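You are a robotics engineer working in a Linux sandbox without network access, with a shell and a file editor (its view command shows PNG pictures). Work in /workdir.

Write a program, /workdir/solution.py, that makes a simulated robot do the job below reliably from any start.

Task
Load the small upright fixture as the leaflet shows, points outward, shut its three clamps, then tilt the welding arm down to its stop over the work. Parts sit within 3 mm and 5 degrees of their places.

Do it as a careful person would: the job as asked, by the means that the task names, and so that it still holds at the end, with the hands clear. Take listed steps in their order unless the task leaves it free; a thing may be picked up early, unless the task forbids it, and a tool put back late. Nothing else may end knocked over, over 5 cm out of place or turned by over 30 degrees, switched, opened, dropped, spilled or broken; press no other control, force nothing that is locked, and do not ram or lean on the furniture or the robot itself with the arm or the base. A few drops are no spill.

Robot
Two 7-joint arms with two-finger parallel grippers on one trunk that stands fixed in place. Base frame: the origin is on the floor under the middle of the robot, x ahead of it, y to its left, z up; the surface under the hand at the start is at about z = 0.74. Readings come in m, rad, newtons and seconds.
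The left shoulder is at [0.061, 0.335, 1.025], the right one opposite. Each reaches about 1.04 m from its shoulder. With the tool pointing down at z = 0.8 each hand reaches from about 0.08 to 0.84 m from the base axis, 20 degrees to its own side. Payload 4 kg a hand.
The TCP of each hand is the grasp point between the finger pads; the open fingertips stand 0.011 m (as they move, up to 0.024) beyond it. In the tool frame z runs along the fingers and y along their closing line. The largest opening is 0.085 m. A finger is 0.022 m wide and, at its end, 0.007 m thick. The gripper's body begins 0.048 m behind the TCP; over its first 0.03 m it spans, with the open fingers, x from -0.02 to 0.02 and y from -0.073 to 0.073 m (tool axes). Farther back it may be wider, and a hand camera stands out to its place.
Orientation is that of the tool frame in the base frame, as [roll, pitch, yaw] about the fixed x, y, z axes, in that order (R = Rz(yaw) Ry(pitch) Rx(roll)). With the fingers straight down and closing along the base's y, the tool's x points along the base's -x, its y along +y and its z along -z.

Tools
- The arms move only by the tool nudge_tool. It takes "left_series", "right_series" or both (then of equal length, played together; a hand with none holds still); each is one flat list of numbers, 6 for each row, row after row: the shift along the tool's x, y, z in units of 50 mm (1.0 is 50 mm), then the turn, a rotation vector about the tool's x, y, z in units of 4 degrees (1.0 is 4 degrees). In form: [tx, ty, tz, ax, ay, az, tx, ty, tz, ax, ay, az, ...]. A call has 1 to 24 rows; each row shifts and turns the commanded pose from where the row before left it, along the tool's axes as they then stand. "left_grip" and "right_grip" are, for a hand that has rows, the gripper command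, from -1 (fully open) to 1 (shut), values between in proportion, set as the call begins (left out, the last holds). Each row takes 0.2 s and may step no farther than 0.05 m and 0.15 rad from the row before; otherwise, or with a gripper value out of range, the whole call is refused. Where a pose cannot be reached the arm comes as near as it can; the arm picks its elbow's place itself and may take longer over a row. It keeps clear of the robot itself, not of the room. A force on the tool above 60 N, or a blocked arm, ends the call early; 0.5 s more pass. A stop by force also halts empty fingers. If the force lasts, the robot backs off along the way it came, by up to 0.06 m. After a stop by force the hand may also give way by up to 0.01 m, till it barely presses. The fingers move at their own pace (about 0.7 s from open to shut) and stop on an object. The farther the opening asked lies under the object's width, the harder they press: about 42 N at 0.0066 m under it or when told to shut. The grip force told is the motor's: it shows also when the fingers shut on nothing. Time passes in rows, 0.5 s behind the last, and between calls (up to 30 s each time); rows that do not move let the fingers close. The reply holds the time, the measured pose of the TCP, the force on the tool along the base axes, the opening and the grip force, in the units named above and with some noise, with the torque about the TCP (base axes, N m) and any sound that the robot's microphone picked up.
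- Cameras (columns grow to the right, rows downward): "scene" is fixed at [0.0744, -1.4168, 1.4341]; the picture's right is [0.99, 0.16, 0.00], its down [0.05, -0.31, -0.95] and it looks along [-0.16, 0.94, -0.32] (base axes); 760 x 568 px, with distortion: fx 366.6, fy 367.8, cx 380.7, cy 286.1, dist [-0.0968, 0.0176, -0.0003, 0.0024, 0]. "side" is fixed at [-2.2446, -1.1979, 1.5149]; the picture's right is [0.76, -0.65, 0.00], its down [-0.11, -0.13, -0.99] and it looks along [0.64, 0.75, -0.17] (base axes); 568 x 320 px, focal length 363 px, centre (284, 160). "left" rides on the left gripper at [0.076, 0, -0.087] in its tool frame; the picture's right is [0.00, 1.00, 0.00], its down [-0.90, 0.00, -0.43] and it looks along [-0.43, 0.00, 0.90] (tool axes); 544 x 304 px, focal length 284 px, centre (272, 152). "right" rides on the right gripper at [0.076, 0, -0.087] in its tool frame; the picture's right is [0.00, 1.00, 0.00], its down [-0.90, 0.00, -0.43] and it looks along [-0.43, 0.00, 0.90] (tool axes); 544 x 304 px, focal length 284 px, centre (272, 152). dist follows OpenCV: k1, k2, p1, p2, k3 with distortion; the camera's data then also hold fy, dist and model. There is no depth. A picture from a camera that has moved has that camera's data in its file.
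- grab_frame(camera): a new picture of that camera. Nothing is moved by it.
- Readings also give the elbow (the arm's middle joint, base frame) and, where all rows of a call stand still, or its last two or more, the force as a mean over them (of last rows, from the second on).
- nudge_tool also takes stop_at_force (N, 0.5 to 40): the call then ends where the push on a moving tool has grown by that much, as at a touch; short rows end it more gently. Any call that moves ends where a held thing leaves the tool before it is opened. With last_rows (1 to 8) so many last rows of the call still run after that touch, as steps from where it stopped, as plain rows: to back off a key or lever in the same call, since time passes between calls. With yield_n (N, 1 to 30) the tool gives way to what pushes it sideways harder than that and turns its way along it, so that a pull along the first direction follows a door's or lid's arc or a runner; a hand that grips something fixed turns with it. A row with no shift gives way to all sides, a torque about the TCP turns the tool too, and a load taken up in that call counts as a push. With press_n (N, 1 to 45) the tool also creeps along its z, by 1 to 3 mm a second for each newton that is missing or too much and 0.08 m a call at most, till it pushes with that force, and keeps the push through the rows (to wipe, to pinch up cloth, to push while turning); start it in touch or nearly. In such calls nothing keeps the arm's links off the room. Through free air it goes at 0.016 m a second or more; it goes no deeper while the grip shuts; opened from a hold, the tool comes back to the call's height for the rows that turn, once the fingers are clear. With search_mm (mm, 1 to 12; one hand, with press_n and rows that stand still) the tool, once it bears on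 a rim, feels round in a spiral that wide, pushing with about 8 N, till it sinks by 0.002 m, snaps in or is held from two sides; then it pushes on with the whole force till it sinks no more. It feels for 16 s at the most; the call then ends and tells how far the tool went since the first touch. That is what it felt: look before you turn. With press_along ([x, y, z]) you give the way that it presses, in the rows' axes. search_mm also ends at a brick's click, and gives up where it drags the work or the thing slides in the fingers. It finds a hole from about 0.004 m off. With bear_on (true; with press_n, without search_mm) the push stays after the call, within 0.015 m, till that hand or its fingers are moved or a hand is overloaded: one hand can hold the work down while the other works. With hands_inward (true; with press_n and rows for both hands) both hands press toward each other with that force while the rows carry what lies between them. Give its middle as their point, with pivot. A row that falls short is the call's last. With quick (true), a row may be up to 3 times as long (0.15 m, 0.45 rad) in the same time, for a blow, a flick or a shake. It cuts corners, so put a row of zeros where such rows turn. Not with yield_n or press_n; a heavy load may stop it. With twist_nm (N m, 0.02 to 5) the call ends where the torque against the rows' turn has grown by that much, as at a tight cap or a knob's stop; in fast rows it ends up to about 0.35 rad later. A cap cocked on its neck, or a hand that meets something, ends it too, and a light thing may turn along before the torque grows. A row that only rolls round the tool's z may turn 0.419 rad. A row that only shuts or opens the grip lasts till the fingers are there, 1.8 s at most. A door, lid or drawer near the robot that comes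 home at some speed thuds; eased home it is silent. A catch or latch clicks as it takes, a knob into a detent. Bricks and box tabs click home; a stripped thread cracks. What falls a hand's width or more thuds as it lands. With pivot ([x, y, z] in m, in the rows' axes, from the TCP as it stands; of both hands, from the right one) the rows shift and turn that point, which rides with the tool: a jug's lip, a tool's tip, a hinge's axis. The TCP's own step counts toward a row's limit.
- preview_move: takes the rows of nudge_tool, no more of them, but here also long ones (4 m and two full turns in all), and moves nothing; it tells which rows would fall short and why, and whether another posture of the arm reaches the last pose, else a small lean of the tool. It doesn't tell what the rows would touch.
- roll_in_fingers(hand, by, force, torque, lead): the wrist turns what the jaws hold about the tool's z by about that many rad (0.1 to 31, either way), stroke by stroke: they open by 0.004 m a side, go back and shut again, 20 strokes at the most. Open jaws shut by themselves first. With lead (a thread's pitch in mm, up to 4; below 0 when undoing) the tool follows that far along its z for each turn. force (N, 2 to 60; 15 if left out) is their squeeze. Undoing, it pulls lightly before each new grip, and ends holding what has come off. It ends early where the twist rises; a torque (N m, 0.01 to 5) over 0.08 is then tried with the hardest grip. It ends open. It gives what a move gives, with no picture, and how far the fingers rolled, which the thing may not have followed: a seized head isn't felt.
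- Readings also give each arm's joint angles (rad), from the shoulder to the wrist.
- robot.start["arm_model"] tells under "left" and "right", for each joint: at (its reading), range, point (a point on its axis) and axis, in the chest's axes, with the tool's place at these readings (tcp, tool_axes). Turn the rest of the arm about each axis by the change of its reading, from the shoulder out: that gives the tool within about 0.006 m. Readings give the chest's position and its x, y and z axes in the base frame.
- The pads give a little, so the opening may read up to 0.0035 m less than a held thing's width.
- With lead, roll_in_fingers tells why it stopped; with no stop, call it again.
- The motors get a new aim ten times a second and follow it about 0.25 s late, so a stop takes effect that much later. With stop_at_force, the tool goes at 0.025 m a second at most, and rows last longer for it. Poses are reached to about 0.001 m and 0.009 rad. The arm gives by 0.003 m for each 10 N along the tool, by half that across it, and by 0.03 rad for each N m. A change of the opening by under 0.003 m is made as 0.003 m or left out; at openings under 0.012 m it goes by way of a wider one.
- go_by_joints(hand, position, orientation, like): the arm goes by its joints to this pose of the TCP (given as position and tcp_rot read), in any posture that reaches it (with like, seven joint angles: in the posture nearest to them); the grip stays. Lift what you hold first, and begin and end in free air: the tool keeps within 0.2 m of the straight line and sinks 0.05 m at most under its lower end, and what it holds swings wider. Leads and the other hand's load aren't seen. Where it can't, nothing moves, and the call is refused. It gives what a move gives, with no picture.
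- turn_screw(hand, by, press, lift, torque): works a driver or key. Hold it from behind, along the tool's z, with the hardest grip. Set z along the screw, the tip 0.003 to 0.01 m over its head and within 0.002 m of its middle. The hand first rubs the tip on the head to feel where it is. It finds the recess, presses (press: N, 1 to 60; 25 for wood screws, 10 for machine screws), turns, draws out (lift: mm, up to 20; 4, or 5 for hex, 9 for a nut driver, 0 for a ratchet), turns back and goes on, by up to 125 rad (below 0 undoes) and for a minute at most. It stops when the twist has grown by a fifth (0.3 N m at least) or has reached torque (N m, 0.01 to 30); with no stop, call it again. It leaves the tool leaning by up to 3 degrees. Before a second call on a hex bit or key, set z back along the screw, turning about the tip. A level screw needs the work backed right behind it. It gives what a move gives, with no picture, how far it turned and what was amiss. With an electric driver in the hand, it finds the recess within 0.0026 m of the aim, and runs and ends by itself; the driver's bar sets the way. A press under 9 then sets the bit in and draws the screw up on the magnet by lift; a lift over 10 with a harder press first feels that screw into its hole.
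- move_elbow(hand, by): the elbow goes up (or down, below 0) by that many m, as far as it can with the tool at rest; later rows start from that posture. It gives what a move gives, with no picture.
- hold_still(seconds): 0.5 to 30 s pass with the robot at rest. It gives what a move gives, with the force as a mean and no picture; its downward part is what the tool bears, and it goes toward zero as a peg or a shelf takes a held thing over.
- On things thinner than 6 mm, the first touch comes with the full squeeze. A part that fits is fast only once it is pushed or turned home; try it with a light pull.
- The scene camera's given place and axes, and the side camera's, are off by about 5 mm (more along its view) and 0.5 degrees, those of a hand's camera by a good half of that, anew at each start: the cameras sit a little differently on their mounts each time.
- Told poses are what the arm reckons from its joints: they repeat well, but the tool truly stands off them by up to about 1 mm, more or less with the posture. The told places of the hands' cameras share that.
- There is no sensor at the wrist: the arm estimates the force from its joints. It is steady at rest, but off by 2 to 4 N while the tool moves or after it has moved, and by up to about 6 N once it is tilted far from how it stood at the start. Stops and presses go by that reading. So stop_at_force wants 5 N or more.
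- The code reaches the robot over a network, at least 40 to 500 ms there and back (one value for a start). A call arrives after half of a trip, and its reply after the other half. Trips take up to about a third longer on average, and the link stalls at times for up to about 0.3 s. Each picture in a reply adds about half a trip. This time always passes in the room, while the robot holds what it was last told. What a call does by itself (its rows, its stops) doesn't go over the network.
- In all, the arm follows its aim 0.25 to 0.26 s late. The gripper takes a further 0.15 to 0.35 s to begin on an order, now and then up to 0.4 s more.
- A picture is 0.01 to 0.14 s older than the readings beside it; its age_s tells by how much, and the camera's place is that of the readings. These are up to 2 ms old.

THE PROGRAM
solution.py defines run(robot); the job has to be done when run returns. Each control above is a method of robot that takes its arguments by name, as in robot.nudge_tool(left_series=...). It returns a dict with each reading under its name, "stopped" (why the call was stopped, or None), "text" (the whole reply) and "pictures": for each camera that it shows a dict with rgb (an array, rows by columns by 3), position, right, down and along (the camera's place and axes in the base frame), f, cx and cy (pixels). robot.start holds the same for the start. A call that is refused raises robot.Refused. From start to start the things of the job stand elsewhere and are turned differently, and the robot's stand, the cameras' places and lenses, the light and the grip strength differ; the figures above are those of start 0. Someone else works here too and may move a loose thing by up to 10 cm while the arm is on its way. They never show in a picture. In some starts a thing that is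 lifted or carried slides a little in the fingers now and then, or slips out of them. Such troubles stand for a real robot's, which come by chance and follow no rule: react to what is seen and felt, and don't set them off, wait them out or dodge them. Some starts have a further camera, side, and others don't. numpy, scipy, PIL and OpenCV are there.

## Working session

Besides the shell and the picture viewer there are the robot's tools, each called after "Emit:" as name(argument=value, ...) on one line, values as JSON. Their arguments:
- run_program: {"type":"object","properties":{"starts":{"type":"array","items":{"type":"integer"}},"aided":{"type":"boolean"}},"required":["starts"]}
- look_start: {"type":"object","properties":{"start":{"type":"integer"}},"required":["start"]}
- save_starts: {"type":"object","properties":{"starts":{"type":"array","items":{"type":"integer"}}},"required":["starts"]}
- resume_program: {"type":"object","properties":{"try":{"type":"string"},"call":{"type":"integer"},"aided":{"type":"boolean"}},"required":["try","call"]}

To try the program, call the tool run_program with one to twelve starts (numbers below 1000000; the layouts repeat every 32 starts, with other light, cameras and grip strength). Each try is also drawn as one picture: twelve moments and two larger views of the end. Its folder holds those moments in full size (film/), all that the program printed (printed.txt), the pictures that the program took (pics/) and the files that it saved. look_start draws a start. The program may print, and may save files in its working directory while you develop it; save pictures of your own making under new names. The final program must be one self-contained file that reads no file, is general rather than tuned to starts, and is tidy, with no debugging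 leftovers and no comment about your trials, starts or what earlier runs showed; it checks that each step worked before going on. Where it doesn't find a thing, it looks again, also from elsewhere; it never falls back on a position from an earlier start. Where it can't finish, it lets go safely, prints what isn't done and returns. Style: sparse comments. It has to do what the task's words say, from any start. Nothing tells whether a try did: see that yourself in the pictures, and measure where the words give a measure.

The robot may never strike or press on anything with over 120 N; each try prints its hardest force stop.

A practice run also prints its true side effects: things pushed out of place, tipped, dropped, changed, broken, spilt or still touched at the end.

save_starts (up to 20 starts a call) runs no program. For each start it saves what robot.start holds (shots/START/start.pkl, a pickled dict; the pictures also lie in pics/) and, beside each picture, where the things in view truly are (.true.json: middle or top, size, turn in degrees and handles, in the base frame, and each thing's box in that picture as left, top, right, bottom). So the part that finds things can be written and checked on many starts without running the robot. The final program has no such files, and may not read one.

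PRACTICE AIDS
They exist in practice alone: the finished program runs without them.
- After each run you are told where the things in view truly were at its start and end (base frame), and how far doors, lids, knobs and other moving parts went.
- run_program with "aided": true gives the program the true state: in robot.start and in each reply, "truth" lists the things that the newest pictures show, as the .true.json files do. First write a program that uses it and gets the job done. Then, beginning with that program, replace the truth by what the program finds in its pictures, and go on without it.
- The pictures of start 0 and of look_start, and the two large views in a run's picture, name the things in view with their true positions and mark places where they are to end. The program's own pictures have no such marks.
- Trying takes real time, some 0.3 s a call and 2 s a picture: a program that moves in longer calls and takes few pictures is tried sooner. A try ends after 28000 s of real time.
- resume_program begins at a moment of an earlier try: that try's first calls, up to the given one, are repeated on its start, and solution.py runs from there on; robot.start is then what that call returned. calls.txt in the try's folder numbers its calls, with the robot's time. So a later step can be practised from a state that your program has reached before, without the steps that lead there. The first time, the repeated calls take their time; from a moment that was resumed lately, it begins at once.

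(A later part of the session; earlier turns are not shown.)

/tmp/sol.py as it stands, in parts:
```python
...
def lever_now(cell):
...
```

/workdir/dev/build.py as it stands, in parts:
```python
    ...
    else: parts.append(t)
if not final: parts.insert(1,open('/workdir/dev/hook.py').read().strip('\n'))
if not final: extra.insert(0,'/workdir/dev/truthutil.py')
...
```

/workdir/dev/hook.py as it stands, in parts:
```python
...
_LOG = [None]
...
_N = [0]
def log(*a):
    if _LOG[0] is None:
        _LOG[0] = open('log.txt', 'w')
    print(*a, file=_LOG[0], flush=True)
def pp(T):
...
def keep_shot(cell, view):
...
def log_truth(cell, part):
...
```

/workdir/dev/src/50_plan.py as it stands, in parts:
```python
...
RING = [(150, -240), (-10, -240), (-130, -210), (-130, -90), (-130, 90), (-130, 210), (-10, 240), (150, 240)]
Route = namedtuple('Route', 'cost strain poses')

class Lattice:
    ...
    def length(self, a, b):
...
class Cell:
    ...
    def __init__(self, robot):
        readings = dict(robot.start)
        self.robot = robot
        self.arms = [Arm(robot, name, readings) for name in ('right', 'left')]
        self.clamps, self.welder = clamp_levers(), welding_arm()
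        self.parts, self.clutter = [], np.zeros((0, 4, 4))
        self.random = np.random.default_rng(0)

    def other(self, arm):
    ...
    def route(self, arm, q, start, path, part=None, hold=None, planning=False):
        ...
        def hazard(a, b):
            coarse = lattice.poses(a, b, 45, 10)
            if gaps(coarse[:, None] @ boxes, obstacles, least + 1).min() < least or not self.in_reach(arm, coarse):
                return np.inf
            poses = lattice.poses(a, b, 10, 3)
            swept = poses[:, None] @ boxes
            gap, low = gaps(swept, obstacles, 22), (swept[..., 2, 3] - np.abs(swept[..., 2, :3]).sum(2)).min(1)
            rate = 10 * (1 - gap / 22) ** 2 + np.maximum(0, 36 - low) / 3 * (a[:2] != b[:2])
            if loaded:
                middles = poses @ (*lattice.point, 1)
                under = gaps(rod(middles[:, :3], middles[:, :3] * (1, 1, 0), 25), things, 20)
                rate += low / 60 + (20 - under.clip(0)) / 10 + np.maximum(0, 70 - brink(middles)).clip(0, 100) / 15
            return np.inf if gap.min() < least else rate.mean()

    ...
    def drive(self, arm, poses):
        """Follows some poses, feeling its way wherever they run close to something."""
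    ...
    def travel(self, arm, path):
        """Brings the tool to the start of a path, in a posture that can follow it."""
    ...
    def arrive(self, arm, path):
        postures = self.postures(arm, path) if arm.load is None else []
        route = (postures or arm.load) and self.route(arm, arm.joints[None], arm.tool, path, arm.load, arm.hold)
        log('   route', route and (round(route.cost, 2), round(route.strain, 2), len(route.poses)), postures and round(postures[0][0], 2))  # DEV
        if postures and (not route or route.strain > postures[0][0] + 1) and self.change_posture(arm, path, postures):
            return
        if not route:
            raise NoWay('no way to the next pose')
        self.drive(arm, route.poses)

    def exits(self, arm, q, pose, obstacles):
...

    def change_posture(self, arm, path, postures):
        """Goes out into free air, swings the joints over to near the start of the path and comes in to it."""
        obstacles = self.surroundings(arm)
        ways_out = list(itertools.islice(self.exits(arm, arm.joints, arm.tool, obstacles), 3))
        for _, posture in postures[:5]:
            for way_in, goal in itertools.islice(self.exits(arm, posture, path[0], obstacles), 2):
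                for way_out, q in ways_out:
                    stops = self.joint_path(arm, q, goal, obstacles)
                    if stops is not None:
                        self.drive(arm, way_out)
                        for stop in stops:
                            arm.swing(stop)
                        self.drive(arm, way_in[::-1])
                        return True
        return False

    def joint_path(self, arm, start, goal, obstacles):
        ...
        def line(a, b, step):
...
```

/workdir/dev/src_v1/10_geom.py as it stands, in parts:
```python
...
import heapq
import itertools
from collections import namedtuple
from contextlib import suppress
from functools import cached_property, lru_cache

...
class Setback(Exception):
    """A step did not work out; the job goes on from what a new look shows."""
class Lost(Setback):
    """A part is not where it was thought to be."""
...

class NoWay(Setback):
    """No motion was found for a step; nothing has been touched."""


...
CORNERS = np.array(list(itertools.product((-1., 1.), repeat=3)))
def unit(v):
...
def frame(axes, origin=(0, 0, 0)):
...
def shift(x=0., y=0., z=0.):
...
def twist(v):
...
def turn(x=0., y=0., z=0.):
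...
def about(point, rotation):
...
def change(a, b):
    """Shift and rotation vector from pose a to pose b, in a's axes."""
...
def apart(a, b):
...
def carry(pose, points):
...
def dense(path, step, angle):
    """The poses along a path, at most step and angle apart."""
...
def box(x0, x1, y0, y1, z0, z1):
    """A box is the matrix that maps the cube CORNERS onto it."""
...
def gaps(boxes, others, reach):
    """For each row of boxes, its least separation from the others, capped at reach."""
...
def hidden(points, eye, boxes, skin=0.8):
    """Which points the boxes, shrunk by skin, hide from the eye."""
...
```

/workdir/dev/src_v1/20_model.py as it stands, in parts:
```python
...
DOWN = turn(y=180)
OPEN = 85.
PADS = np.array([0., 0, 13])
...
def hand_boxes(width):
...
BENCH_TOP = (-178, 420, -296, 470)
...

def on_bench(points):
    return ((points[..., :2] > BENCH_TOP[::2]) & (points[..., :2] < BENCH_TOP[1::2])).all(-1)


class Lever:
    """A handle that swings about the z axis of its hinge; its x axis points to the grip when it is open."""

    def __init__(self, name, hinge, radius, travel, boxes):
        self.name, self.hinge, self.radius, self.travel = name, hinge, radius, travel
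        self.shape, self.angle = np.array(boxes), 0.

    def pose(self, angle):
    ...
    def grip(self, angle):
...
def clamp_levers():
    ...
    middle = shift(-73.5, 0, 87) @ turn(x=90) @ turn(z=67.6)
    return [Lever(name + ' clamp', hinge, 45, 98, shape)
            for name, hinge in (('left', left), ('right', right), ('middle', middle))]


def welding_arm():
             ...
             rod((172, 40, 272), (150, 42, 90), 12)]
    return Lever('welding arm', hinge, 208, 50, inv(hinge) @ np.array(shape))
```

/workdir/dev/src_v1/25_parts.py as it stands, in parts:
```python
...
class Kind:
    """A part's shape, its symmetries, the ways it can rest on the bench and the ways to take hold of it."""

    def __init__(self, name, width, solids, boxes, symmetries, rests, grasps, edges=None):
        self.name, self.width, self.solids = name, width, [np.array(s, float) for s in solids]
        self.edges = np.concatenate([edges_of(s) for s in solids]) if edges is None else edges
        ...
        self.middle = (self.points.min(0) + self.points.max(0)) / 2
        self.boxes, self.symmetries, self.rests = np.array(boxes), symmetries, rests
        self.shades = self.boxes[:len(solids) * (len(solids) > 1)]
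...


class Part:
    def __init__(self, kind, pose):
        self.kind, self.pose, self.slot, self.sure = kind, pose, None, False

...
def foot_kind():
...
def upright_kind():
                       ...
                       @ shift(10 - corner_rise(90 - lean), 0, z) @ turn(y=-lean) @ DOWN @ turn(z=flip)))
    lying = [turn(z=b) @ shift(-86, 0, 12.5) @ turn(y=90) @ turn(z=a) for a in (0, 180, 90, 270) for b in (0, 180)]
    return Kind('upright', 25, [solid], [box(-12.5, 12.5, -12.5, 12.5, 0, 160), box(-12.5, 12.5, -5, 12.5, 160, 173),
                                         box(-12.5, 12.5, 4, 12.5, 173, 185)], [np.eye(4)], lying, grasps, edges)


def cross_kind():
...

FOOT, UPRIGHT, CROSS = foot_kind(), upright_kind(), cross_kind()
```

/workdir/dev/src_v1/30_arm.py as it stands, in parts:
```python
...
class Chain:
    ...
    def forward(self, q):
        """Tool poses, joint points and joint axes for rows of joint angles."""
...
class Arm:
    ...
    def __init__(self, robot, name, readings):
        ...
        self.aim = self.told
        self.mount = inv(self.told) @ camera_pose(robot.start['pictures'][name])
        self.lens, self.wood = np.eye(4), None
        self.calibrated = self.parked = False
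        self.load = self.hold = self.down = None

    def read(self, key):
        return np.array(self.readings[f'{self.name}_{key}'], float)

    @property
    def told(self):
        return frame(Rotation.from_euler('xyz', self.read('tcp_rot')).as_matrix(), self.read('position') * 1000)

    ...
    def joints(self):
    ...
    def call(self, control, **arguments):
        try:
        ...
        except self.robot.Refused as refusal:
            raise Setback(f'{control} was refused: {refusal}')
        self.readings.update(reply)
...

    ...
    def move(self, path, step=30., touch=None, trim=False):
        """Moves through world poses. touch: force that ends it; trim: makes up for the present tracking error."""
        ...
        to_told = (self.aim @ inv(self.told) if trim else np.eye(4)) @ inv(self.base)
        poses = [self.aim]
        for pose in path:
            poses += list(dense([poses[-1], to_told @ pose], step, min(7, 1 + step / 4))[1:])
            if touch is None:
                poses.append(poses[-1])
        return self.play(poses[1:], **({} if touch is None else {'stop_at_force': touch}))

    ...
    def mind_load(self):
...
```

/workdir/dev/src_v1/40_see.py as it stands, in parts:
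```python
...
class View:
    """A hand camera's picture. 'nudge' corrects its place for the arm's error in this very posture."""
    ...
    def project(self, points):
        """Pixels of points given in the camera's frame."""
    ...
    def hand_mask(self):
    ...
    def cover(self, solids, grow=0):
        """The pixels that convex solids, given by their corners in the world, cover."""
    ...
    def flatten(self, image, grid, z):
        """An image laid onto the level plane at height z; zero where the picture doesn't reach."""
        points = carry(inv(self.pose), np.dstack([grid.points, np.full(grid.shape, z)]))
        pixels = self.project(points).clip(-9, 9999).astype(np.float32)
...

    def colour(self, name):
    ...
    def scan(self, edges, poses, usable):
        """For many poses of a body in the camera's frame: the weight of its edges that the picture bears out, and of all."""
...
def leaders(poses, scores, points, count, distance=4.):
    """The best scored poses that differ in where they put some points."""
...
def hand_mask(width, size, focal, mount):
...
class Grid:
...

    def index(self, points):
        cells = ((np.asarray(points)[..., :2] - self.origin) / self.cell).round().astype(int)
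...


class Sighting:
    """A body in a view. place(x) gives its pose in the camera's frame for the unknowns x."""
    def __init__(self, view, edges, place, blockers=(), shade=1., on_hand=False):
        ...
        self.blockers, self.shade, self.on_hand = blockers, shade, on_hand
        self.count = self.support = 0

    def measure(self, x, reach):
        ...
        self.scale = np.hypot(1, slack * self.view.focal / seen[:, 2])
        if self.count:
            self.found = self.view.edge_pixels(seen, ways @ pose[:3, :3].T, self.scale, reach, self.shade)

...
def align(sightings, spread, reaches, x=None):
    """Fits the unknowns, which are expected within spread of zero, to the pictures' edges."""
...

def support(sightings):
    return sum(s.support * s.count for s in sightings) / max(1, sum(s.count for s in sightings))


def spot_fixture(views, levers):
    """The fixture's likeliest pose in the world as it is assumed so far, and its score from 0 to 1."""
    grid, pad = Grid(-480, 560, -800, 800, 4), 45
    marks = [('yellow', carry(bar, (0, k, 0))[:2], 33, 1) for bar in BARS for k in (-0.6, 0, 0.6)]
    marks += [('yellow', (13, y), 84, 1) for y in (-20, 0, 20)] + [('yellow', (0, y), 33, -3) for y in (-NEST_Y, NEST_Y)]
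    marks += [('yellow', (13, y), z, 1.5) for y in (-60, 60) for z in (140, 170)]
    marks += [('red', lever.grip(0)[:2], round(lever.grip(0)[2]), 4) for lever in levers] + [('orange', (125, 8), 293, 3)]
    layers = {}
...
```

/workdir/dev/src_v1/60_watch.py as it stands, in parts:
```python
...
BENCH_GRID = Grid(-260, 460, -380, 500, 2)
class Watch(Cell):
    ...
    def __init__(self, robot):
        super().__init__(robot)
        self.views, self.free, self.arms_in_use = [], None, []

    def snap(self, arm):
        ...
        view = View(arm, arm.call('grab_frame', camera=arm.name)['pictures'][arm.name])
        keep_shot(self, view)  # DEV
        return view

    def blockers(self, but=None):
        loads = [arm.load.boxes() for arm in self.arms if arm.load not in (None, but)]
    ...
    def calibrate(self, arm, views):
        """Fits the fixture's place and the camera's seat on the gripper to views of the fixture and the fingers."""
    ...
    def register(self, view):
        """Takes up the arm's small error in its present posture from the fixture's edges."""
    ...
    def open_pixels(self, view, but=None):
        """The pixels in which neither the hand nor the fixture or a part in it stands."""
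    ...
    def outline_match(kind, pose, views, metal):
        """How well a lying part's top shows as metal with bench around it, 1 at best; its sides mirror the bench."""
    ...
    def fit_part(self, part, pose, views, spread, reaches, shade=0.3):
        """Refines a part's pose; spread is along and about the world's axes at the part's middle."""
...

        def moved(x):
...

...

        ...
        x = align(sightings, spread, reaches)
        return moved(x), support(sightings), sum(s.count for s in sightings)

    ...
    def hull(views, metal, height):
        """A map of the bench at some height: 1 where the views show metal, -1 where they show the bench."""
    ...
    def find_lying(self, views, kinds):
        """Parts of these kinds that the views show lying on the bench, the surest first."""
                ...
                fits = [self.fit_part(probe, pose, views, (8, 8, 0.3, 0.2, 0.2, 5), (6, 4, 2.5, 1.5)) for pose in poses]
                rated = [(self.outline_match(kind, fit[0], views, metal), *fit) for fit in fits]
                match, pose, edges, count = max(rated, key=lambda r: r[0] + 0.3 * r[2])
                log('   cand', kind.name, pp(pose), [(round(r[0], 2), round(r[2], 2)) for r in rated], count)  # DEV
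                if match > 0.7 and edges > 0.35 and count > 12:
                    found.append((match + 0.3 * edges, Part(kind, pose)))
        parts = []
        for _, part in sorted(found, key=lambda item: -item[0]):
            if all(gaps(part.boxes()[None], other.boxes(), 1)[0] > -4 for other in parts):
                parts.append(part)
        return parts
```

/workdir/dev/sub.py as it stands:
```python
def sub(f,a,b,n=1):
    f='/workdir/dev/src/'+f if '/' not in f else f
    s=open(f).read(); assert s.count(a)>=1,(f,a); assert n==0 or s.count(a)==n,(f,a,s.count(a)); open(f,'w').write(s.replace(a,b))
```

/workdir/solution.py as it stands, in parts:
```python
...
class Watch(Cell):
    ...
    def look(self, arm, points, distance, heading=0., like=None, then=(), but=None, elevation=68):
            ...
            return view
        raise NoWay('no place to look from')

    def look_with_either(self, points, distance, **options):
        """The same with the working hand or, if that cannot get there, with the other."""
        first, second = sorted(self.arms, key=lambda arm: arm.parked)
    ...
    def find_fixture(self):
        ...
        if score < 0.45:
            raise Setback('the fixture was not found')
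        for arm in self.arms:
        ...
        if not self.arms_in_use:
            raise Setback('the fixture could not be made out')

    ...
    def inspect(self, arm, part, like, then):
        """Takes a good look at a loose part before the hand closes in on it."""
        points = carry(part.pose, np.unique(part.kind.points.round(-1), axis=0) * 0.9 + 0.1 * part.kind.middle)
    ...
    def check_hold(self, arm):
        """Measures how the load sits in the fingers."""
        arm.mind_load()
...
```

```bash
cd /workdir; python - <<'EOF'
import sys; sys.path.insert(0,'dev')
from sub import sub
sub('10_geom.py','import itertools\n','import itertools\nimport math\n')
sub('10_geom.py','from functools import cached_property, lru_cache','from functools import cached_property, lru_cache, partial')
sub('20_model.py','''def on_bench(points):
    return ((points[..., :2] > BENCH_TOP[::2]) & (points[..., :2] < BENCH_TOP[1::2])).all(-1)
''','''def on_bench(points):
    return ((points[..., :2] > BENCH_TOP[::2]) & (points[..., :2] < BENCH_TOP[1::2])).all(-1)


def brink(points):
    """How far points lie from the bench's open edges."""
    return (points[..., :2] - BENCH_TOP[::2]).min(-1)
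''')
sub('20_model.py','''    def __init__(self, name, hinge, radius, travel, boxes):
        self.name, self.hinge, self.radius, self.travel = name, hinge, radius, travel
        self.shape, self.angle = np.array(boxes), 0.
''','''    def __init__(self, name, colour, hinge, radius, travel, boxes):
        self.name, self.colour, self.hinge, self.radius, self.travel = name, colour, hinge, radius, travel
        self.shape, self.angle, self.home = np.array(boxes), 0., False
''')
sub('20_model.py',"Lever(name + ' clamp', hinge,","Lever(name + ' clamp', 'red', hinge,")
sub('20_model.py',"Lever('welding arm', hinge,","Lever('welding arm', 'orange', hinge,")
sub('25_parts.py',"self.kind, self.pose, self.slot, self.sure = kind, pose, None, False","self.kind, self.pose, self.slot = kind, pose, None")
sub('30_arm.py',"        self.load = self.hold = self.down = None\n","        self.load = self.hold = self.down = None\n        self.refused = []\n")
sub('30_arm.py','''        poses = [self.aim]
        for pose in path:
            poses += list(dense([poses[-1], to_told @ pose], step, min(7, 1 + step / 4))[1:])
            if touch is None:
                poses.append(poses[-1])
        return''','''        stops, poses = [self.aim, *(to_told @ pose for pose in path)], [self.aim]
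        for a, b, c in zip(stops, stops[1:], stops[2:] + stops[-1:]):
            poses += list(dense([a, b], step, min(7, 1 + step / 4))[1:])
            if touch is None and unit(change(a, b)) @ unit(change(b, c)) < 0.85:
                poses.append(b)
        return''')
sub('30_arm.py','''        self.parked = False
        pose = self.chain.forward(q[None])[0][0]
        reply = self.call('go_by_joints', hand=self.name, position=(pose[:3, 3] / 1000).tolist(), like=q.tolist(),
                          orientation=Rotation.from_matrix(pose[:3, :3]).as_euler('xyz').tolist())
        self.aim = pose if apart(pose, self.told)[0] < 5 else self.told
        self.mind_load()
        if reply['stopped']:
            raise Setback(reply['stopped'])
''','''        """Goes by the joints to a posture; tells whether the arm is now in it."""
        self.parked = False
        pose = self.chain.forward(q[None])[0][0]
        try:
            reply = self.call('go_by_joints', hand=self.name, position=(pose[:3, 3] / 1000).tolist(), like=q.tolist(),
                              orientation=Rotation.from_matrix(pose[:3, :3]).as_euler('xyz').tolist())
        except NoWay as refusal:
            log('REFUSED', refusal, self.joints, q, pp(self.base @ pose @ inv(DOWN)))  # DEV
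            self.refused.append(q)
            return False
        self.aim = pose if apart(pose, self.told)[0] < 5 else self.told
        if reply['stopped']:
            raise Setback(reply['stopped'])
        log('   swung', q, np.abs(self.joints - q).max().round(2))  # DEV
        return np.abs(self.joints - q).max() < 0.3
''')
sub('30_arm.py',"raise Setback(f'{control} was refused: {refusal}')","raise NoWay(f'{control} was refused: {refusal}')")
sub('50_plan.py','''        postures = self.postures(arm, path) if arm.load is None else []
        route = (postures or arm.load) and self.route(arm, arm.joints[None], arm.tool, path, arm.load, arm.hold)
        log('   route', route and (round(route.cost, 2), round(route.strain, 2), len(route.poses)), postures and round(postures[0][0], 2))  # DEV
        if postures and (not route or route.strain > postures[0][0] + 1) and self.change_posture(arm, path, postures):
            return
        if not route:
            raise NoWay('no way to the next pose')
        self.drive(arm, route.poses)
''','''        for _ in range(6):
            postures = [] if arm.load else self.postures(arm, path)
            route = (postures or arm.load) and self.route(arm, arm.joints[None], arm.tool, path, arm.load, arm.hold)
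            log('   route', route and (round(route.cost, 2), round(route.strain, 2), len(route.poses)), postures and round(postures[0][0], 2))  # DEV
            swing = postures and (not route or route.strain > postures[0][0] + 1) and self.swing_over(arm, path, postures)
            if swing:
                way_out, stops, way_in = swing
                self.drive(arm, way_out)
                if all(arm.swing(stop) for stop in stops):
                    return self.drive(arm, way_in)
            elif route:
                return self.drive(arm, route.poses)
            else:
                break
        raise NoWay('no way to the next pose')
''')
sub('50_plan.py','''    def change_posture(self, arm, path, postures):
        """Goes out into free air, swings the joints over to near the start of the path and comes in to it."""''','''    def swing_over(self, arm, path, postures):
        """A change of posture: the way out into free air, the stops for the joints, and the way in to the path."""''')
sub('50_plan.py','''                        self.drive(arm, way_out)
                        for stop in stops:
                            arm.swing(stop)
                        self.drive(arm, way_in[::-1])
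                        return True
        return False
''','''                        return way_out, stops, way_in[::-1]
        return None
''')
sub('50_plan.py',"np.maximum(0, 36 - low) / 3","np.maximum(0, self.floor - low) / 3")
sub('50_plan.py',"self.parts, self.clutter = [], np.zeros((0, 4, 4))","self.parts, self.clutter, self.floor = [], np.zeros((0, 4, 4)), FLOOR")
sub('50_plan.py',"Route = namedtuple","FLOOR = 36\nRoute = namedtuple")
sub('40_see.py',"        self.count = self.support = 0\n","        self.count = self.weight = self.support = 0\n")
sub('40_see.py',"        if self.count:\n            self.found","        self.weight = np.sum(self.scale ** -2)\n        if self.count:\n            self.found")
sub('40_see.py','''def support(sightings):
    return sum(s.support * s.count for s in sightings) / max(1, sum(s.count for s in sightings))
''','''def support(sightings):
    return sum(s.support * s.weight for s in sightings) / max(1, sum(s.weight for s in sightings))


class Match:
    """A fitted pose. support is the share of its edges that the pictures bear out; evidence also grows with their length."""

    def __init__(self, pose, sightings):
        self.pose, self.support, self.weight = pose, support(sightings), sum(s.weight for s in sightings)
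        self.evidence = self.weight * (self.support - 0.5)
''')
sub('60_watch.py',"        return moved(x), support(sightings), sum(s.count for s in sightings)","        return Match(moved(x), sightings)")
sub('60_watch.py','''                rated = [(self.outline_match(kind, fit[0], views, metal), *fit) for fit in fits]
                match, pose, edges, count = max(rated, key=lambda r: r[0] + 0.3 * r[2])
                log('   cand', kind.name, pp(pose), [(round(r[0], 2), round(r[2], 2)) for r in rated], count)  # DEV
                if match > 0.7 and edges > 0.35 and count > 12:
                    found.append((match + 0.3 * edges, Part(kind, pose)))
''','''                rated = [(self.outline_match(kind, fit.pose, views, metal), fit) for fit in fits]
                outline, fit = max(rated, key=lambda r: r[0] + 0.3 * r[1].support)
                log('   cand', kind.name, pp(fit.pose), [(round(r[0], 2), round(r[1].support, 2)) for r in rated], round(fit.weight))  # DEV
                if outline > 0.7 and fit.support > 0.35 and fit.weight > 9:
                    found.append((outline + 0.3 * fit.support, Part(kind, fit.pose)))
''')
sub('60_watch.py','''        parts = []
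        for _, part in sorted(found, key=lambda item: -item[0]):
            if all(gaps(part.boxes()[None], other.boxes(), 1)[0] > -4 for other in parts):
                parts.append(part)
        return parts
''','''        return [part for _, part in sorted(found, key=lambda item: -item[0])]
''')
sub('60_watch.py',"        self.views, self.free, self.arms_in_use = [], None, []","        self.free, self.arms_in_use = None, []")
EOF
cat > dev/src/65_look.py <<'EOF'
    def look(self, arm, points, distance, heading=0., like=None, then=(), but=None, elevation=68):
        """A picture of some points from about a distance and a heading, or with the hand turned about as in 'like';
        if possible in a posture that can go on through the poses in 'then'."""
        points = np.atleast_2d(points)
        middle, blockers, obstacles = points.mean(0), self.blockers(but), self.obstacles()
        wanted = [] if like is None else [(like @ arm.mount)[:3, :3]]
        wanted += [(turn(z=heading + a) @ turn(y=e - 65) @ DOWN @ arm.mount)[:3, :3]
                   for a in range(0, 360, 30) for e in (elevation, elevation - 17, elevation + 17)]
        options = []
        for axes, far in itertools.product(wanted, (1, 1.25, 0.85, 1.6, 2)):
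            camera = frame(axes, middle) @ turn(x=-7) @ shift(z=-distance * far)
            seen = carry(inv(camera), points)
            seen = (np.abs(seen[:, :2] / seen[:, 2:] - (0, -0.12)) < (0.85, 0.38)).all(1) & ~hidden(points, camera[:3, 3], blockers)
            cost = apart(frame(axes), frame(wanted[0]))[1] / 90 + 2 * abs(far - 1) + 5 * (1 - seen.mean())
            options.append((cost, camera @ inv(arm.mount)))
        options.sort(key=lambda option: option[0])
        tools = (tool for _, tool in options if gaps((tool @ hand_boxes(round(OPEN)))[None], obstacles, 25)[0] >= 24
                 and self.postures(arm, [tool], planning=True))
        for tool in itertools.islice(tools, 3):
            try:
                self.travel(arm, [tool, *then] if self.postures(arm, [tool, *then], planning=True) else [tool])
            except NoWay:
                continue
            if arm.width < OPEN - 3:
                arm.grip(OPEN)
            return self.snap(arm)
        raise NoWay('no place to look from')

    def look_with_either(self, points, distance, **options):
        """The same with the working hand or, if that cannot get there, with the other."""
        *others, last = sorted(self.arms_in_use, key=lambda arm: arm.parked)
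        for arm in others:
            with suppress(NoWay):
                return self.look(arm, points, distance, **options)
        return self.look(last, points, distance, **options)

    def find_fixture(self):
        """Ties both arms and their cameras to the fixture; returns the views that were taken for it."""
        views = [View(arm, self.robot.start['pictures'][arm.name]) for arm in self.arms]
        pose, score = spot_fixture(views, self.clamps)
        for yaw, arm in itertools.product((0, 30, -30), self.arms):
            if score > 0.65:
                break
            arm.move([arm.base @ shift(*arm.told[:2, 3], 1230) @ turn(z=yaw) @ DOWN])
            views.append(self.snap(arm))
            pose, score = spot_fixture(views, self.clamps)
        if score < 0.45:
            raise Setback('the fixture was not found')
        for arm in self.arms:
            arm.base = arm.mean_base = inv(pose) @ arm.base
        for arm in self.arms[::-1]:
            for k, (x, y, heading) in enumerate(((0, 60, 15), (60, 150, 75), (0, 0, 0), (0, 40, 40))):
                if not arm.calibrated:
                    with suppress(NoWay):
                        views.append(self.look(arm, (x, arm.side * y, 30), 440, -arm.side * heading))
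                    if k:
                        self.calibrate(arm, [view for view in views if view.arm is arm])
        self.arms_in_use = [arm for arm in self.arms if arm.calibrated]
        if not self.arms_in_use:
            raise Setback('the fixture could not be made out')
        return [view for view in views if view.arm.calibrated]

    def map_bench(self, views):
        """Marks where the bench is bare, but for the parts, and what else stands on it."""
        odd = []
        for view in views:
            known = self.open_pixels(view) & ~view.cover([carry(b, CORNERS) for p in self.parts for b in p.boxes()], 3)
            odd.append(np.where(np.abs(view.warm - view.arm.wood - 0.07) > 0.33, 1., -1.) * known)
        self.free = self.hull(views, odd, 0) < -0.5
        for part in self.parts:
            offsets = carry(inv(part.pose), BENCH_GRID.level(part.middle[2])) - part.kind.middle
            self.free |= (np.abs(offsets) < np.ptp(part.kind.points, axis=0) / 2 + 25).all(2)
        self.free &= on_bench(BENCH_GRID.points)
        tops = ((self.hull(views, odd, 18) > 0.4) & on_bench(BENCH_GRID.points)).astype(np.uint8)
        boxes = [box(-200, 250, 480, 900, 0, 100)]
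        for outline in cv2.findContours(cv2.morphologyEx(tops, cv2.MORPH_OPEN, np.ones((6, 6))), cv2.RETR_EXTERNAL,
                                        cv2.CHAIN_APPROX_SIMPLE)[0]:
            centre, (a, b), yaw = cv2.minAreaRect(BENCH_GRID.points[outline[:, 0, 1], outline[:, 0, 0]].astype(np.float32))
            boxes.append(shift(*centre) @ turn(z=yaw) @ box(-a / 2 - 2, a / 2 + 2, -b / 2 - 2, b / 2 + 2, 0, 25))
        self.clutter = np.array(boxes)
        log('clutter', [(b[:2, 3].round(), norm(b[:3, :2], axis=0).round()) for b in boxes[1:]])  # DEV

    def missing(self):
        return [kind for kind, count in NEEDED.items() if sum(part.kind is kind for part in self.parts) < count]

    def adopt(self, parts):
        for part in parts:
            if part.kind in self.missing() and all(gaps(part.boxes()[None], p.boxes(), 1)[0] > -4 for p in self.parts):
                self.parts.append(part)
                self.clutter = self.clutter[gaps(self.clutter, part.boxes(), 1) > -4]
                log('part', part.kind.name, pp(part.pose), log_truth(self, part))  # DEV

    def survey(self, views, near=None):
        """Looks the bench over, first near some point, until all the parts have turned up."""
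        stops = [] if near is None else [(*near[:2], 0), (*near[:2], math.copysign(70, -near[1]))]
        stops += [(-90, -90, 0), (-90, 110, 0), (110, -150, 90), (110, 260, -70), (150, -60, 150), (260, 280, 0),
                  (150, 120, -140), (-90, 0, 80), (-90, 0, -80), (280, -150, 60), (-60, 300, 0), (-60, -220, 0)]
        self.tag = 'survey'  # DEV
        if views:
            self.adopt(self.find_lying(views, self.missing()))
        for x, y, heading in stops:
            if self.missing():
                with suppress(NoWay):
                    views.append(self.look_with_either((x, y, 0), 400, heading=heading))
                    for some in (views, views[-1:])[len(views) < 2:]:
                        self.adopt(self.find_lying(some, self.missing()))
        if self.missing():
            raise Missing(f'the {self.missing()[0].name} was not found')

    def locate(self, part, views, reach, tilt=0.3, shade=0.3):
        """Finds a part anew within reach of where it is thought to be, whichever way round it lies or stands."""
        kind, middle, offsets = part.kind, part.middle, np.arange(-reach, reach + 1, 2)
        moves = np.array([shift(x, y) @ about(middle, turn(z=yaw))
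                          for x in offsets for y in offsets for yaw in offsets[np.abs(offsets) < 9]])
        ways = [part.pose @ way for way in kind.ways_round if (part.pose @ way)[2, 2] > -0.5]
        poses = np.concatenate([moves @ way for way in ways])
        borne, whole = sum(view.scan(kind.edges, inv(view.pose) @ poses, self.open_pixels(view, part)) for view in views)
        fits = [self.fit_part(part, pose, views, (3, 3, tilt, tilt, tilt, 3), (4, 2.5, 1.5), shade)
                for pose in [part.pose, *leaders(poses, borne - whole / 2, kind.points, 10)]]
        fit = max(fits, key=lambda fit: fit.evidence + 1.5 * (apart(fit.pose, part.pose)[1] < 30))
        log('locate', kind.name, change(part.pose, fit.pose), round(fit.support, 2), round(fit.weight), [round(f.evidence) for f in fits], end=' ')  # DEV
        part.pose = fit.pose
        log(pp(part.pose), log_truth(self, part))  # DEV
        if fit.support < 0.5:
            raise Lost(part)

    def inspect(self, arm, part, like, then):
        """Takes a good look at a loose part before the hand closes in on it."""
        points = carry(part.pose, np.unique(part.kind.points.round(-1), axis=0) * 0.9 + 0.1 * part.kind.middle)
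        self.tag = 'inspect ' + part.kind.name  # DEV
        view = self.look(arm, points, 170 + 0.6 * np.ptp(points, axis=0).max(), like=like, then=then, but=part)
        self.locate(part, [view], 12)

    def confirm(self, arm, part):
        self.tag = 'confirm ' + part.kind.name  # DEV
        fit = self.fit_part(part, part.pose, [self.snap(arm)], (1.5, 1.5, 0.4, 0.3, 0.3, 1), (4, 2.5, 1.5))
        log('confirm', part.kind.name, change(part.pose, fit.pose), round(fit.support, 2), round(fit.weight), end=' ')  # DEV
        if fit.evidence < -3:
            raise Setback(f'the {part.kind.name} is not between the fingers')
        part.pose = fit.pose
        log(log_truth(self, part))  # DEV

    def check_hold(self, arm):
        """Measures how the load sits in the fingers."""
        arm.mind_load()
        self.tag = 'hold ' + arm.load.kind.name  # DEV
        before = arm.hold  # DEV
        arm.hold, arm.down = self.fit_hold(arm, self.snap(arm)), -arm.tool[2, :3]
        arm.load.pose = arm.tool @ arm.hold
        log('hold', (carry(arm.hold @ inv(before), PADS) - PADS), change(before, arm.hold)[3:], log_truth(self, arm.load))  # DEV
        arm.mind_load()

    @staticmethod
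    def fit_hold(arm, view):
        """A load can slide downward between the pads and turn about their closing line."""
        kind, to_camera = arm.load.kind, inv(arm.mount @ arm.lens)

        def fitted(hold):
            sighting = Sighting(view, kind.edges, lambda x: to_camera @ about(PADS, twist(x)) @ hold, kind.shades, 0.7)
            x = align([sighting], (1.5, 0.3, 1.5, 0.3, 1.5, 0.3), (4, 3, 2, 1.5))
            return Match(about(PADS, twist(x)) @ hold, [sighting])

        def merit(fit):
            slide, pivot = apart(inv(arm.hold) @ shift(*PADS), inv(fit.pose) @ shift(*PADS))
            return fit.evidence - slide / 5 - pivot / 3

        downs = unit(np.array([arm.down, -arm.tool[2, :3], arm.down - arm.tool[2, :3]]) * (1, 0, 1))
        moves = list(itertools.product(downs, np.arange(-3, 31, 1.5), np.arange(-24, 25, 2)))
        holds = np.array([shift(*down * slide) @ about(PADS, turn(y=pivot)) for down, slide, pivot in moves]) @ arm.hold
        borne, whole = view.scan(kind.edges, to_camera @ holds, ~view.hand_mask())
        odds = np.array([abs(slide) + 2 * abs(pivot) for _, slide, pivot in moves]) / 250
        fits = [fitted(hold) for hold in [arm.hold, *leaders(holds, borne / (whole + 2) - odds, kind.points, 10, 3)]]
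        log('   fits', [(round(merit(f)), round(f.support, 1)) for f in fits])  # DEV
        return max(fits, key=merit).pose

    def lever_angle(self, arm, lever):
        """Looks where a lever's coloured grip stands."""
        self.tag = 'after ' + lever.name  # DEV
        angles = np.arange(-15, lever.travel + 16)
        points = np.array([carry(lever.pose(a), [(lever.radius + r, 0, 0) for r in range(-9, 10, 3)]) for a in angles])
        view = self.look(arm, points[15:-15:8, 3], 170 + lever.radius, like=arm.tool, but=lever)
        pixels = view.project(carry(inv(view.pose), points)).astype(np.float32)
        shown = cv2.remap(view.colour(lever.colour).astype(np.float32), pixels, None, cv2.INTER_LINEAR).mean(1)
        shown *= np.abs(angles - angles[shown.argmax()]) < 700 / lever.radius
        log('lever', lever.name, round(shown.max(), 2), np.average(angles, weights=shown + 1e-9).round(1), lever_now(self))  # DEV
        if shown.max() < 0.3:
            raise Setback(f'the {lever.name} is not to be seen')
        return float(np.average(angles, weights=shown).clip(0, lever.travel))
EOF
python - <<'EOF'
import sys; sys.path.insert(0,'/workdir/dev')
from sub import sub
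sub('60_watch.py','''        keep_shot(self, view)  # DEV
        return view''','''        keep_shot(self, view)  # DEV
        if arm.calibrated:
            self.register(view)
        return view''')
sub('40_see.py',"points = carry(inv(self.pose), np.dstack([grid.points, np.full(grid.shape, z)]))","points = carry(inv(self.pose), grid.level(z))")
sub('40_see.py',"    def index(self, points):","    def level(self, z):\n        return np.dstack([self.points, np.full(self.shape, z)])\n\n    def index(self, points):")
sub('25_parts.py',"FOOT, UPRIGHT, CROSS = foot_kind(), upright_kind(), cross_kind()","FOOT, UPRIGHT, CROSS = foot_kind(), upright_kind(), cross_kind()\nNEEDED = {FOOT: 2, UPRIGHT: 2, CROSS: 1}")
sub('25_parts.py','''    """A part's shape, its symmetries, the ways it can rest on the bench and the ways to take hold of it."""

    def __init__(self, name, width, solids, boxes, symmetries, rests, grasps, edges=None):''','''    """A part's shape, its symmetries, the ways it can rest on the bench and the ways to take hold of it.
    ways_round are turns of it that look much alike."""

    def __init__(self, name, width, solids, boxes, symmetries, rests, grasps, edges=None, ways_round=(np.eye(4),)):''')
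sub('25_parts.py',"self.boxes, self.symmetries, self.rests = np.array(boxes), symmetries, rests","self.boxes, self.symmetries, self.rests, self.ways_round = np.array(boxes), symmetries, rests, ways_round")
sub('25_parts.py','''    lying = [turn(z=b) @ shift(-86, 0, 12.5) @ turn(y=90) @ turn(z=a) for a in (0, 180, 90, 270) for b in (0, 180)]
    return Kind('upright', 25, [solid], [box(-12.5, 12.5, -12.5, 12.5, 0, 160), box(-12.5, 12.5, -5, 12.5, 160, 173),
                                         box(-12.5, 12.5, 4, 12.5, 173, 185)], [np.eye(4)], lying, grasps, edges)
''','''    ways_round = [about((0, 0, 86), turn(x=b)) @ turn(z=a) for a in (0, 180, 90, 270) for b in (0, 180)]
    lying = [shift(-86, 0, 12.5) @ turn(y=90) @ way for way in ways_round]
    boxes = [box(-12.5, 12.5, y, 12.5, low, high) for y, low, high in ((-12.5, 0, 160), (-5, 160, 173), (4, 173, 185))]
    return Kind('upright', 25, [solid], boxes, [np.eye(4)], lying, grasps, edges, ways_round)
''')
sub('10_geom.py','''class NoWay(Setback):''','''class Missing(Exception):
    """A search has found nothing."""


class NoWay(Setback):''')
sub('/workdir/dev/hook.py',"def log(*a):","def log(*a, **k):")
sub('/workdir/dev/hook.py',"print(*a, file=_LOG[0], flush=True)","print(*a, **k, file=_LOG[0], flush=True)")
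EOF
sed -i 's/raise Setback(.the fixture was not found.)/raise Missing('"'the fixture was not found'"')/; s/raise Setback(.the fixture could not be made out.)/raise Missing('"'the fixture could not be made out'"')/' dev/src/65_look.py; grep -n "raise" dev/src/65_look.py
```

```text
27:        raise NoWay('no place to look from')
48:            raise Missing('the fixture was not found')
60:            raise Missing('the fixture could not be made out')
108:            raise Missing(f'the {self.missing()[0].name} was not found')
125:            raise Lost(part)
139:            raise Setback(f'the {part.kind.name} is not between the fingers')
187:            raise Setback(f'the {lever.name} is not to be seen')
```

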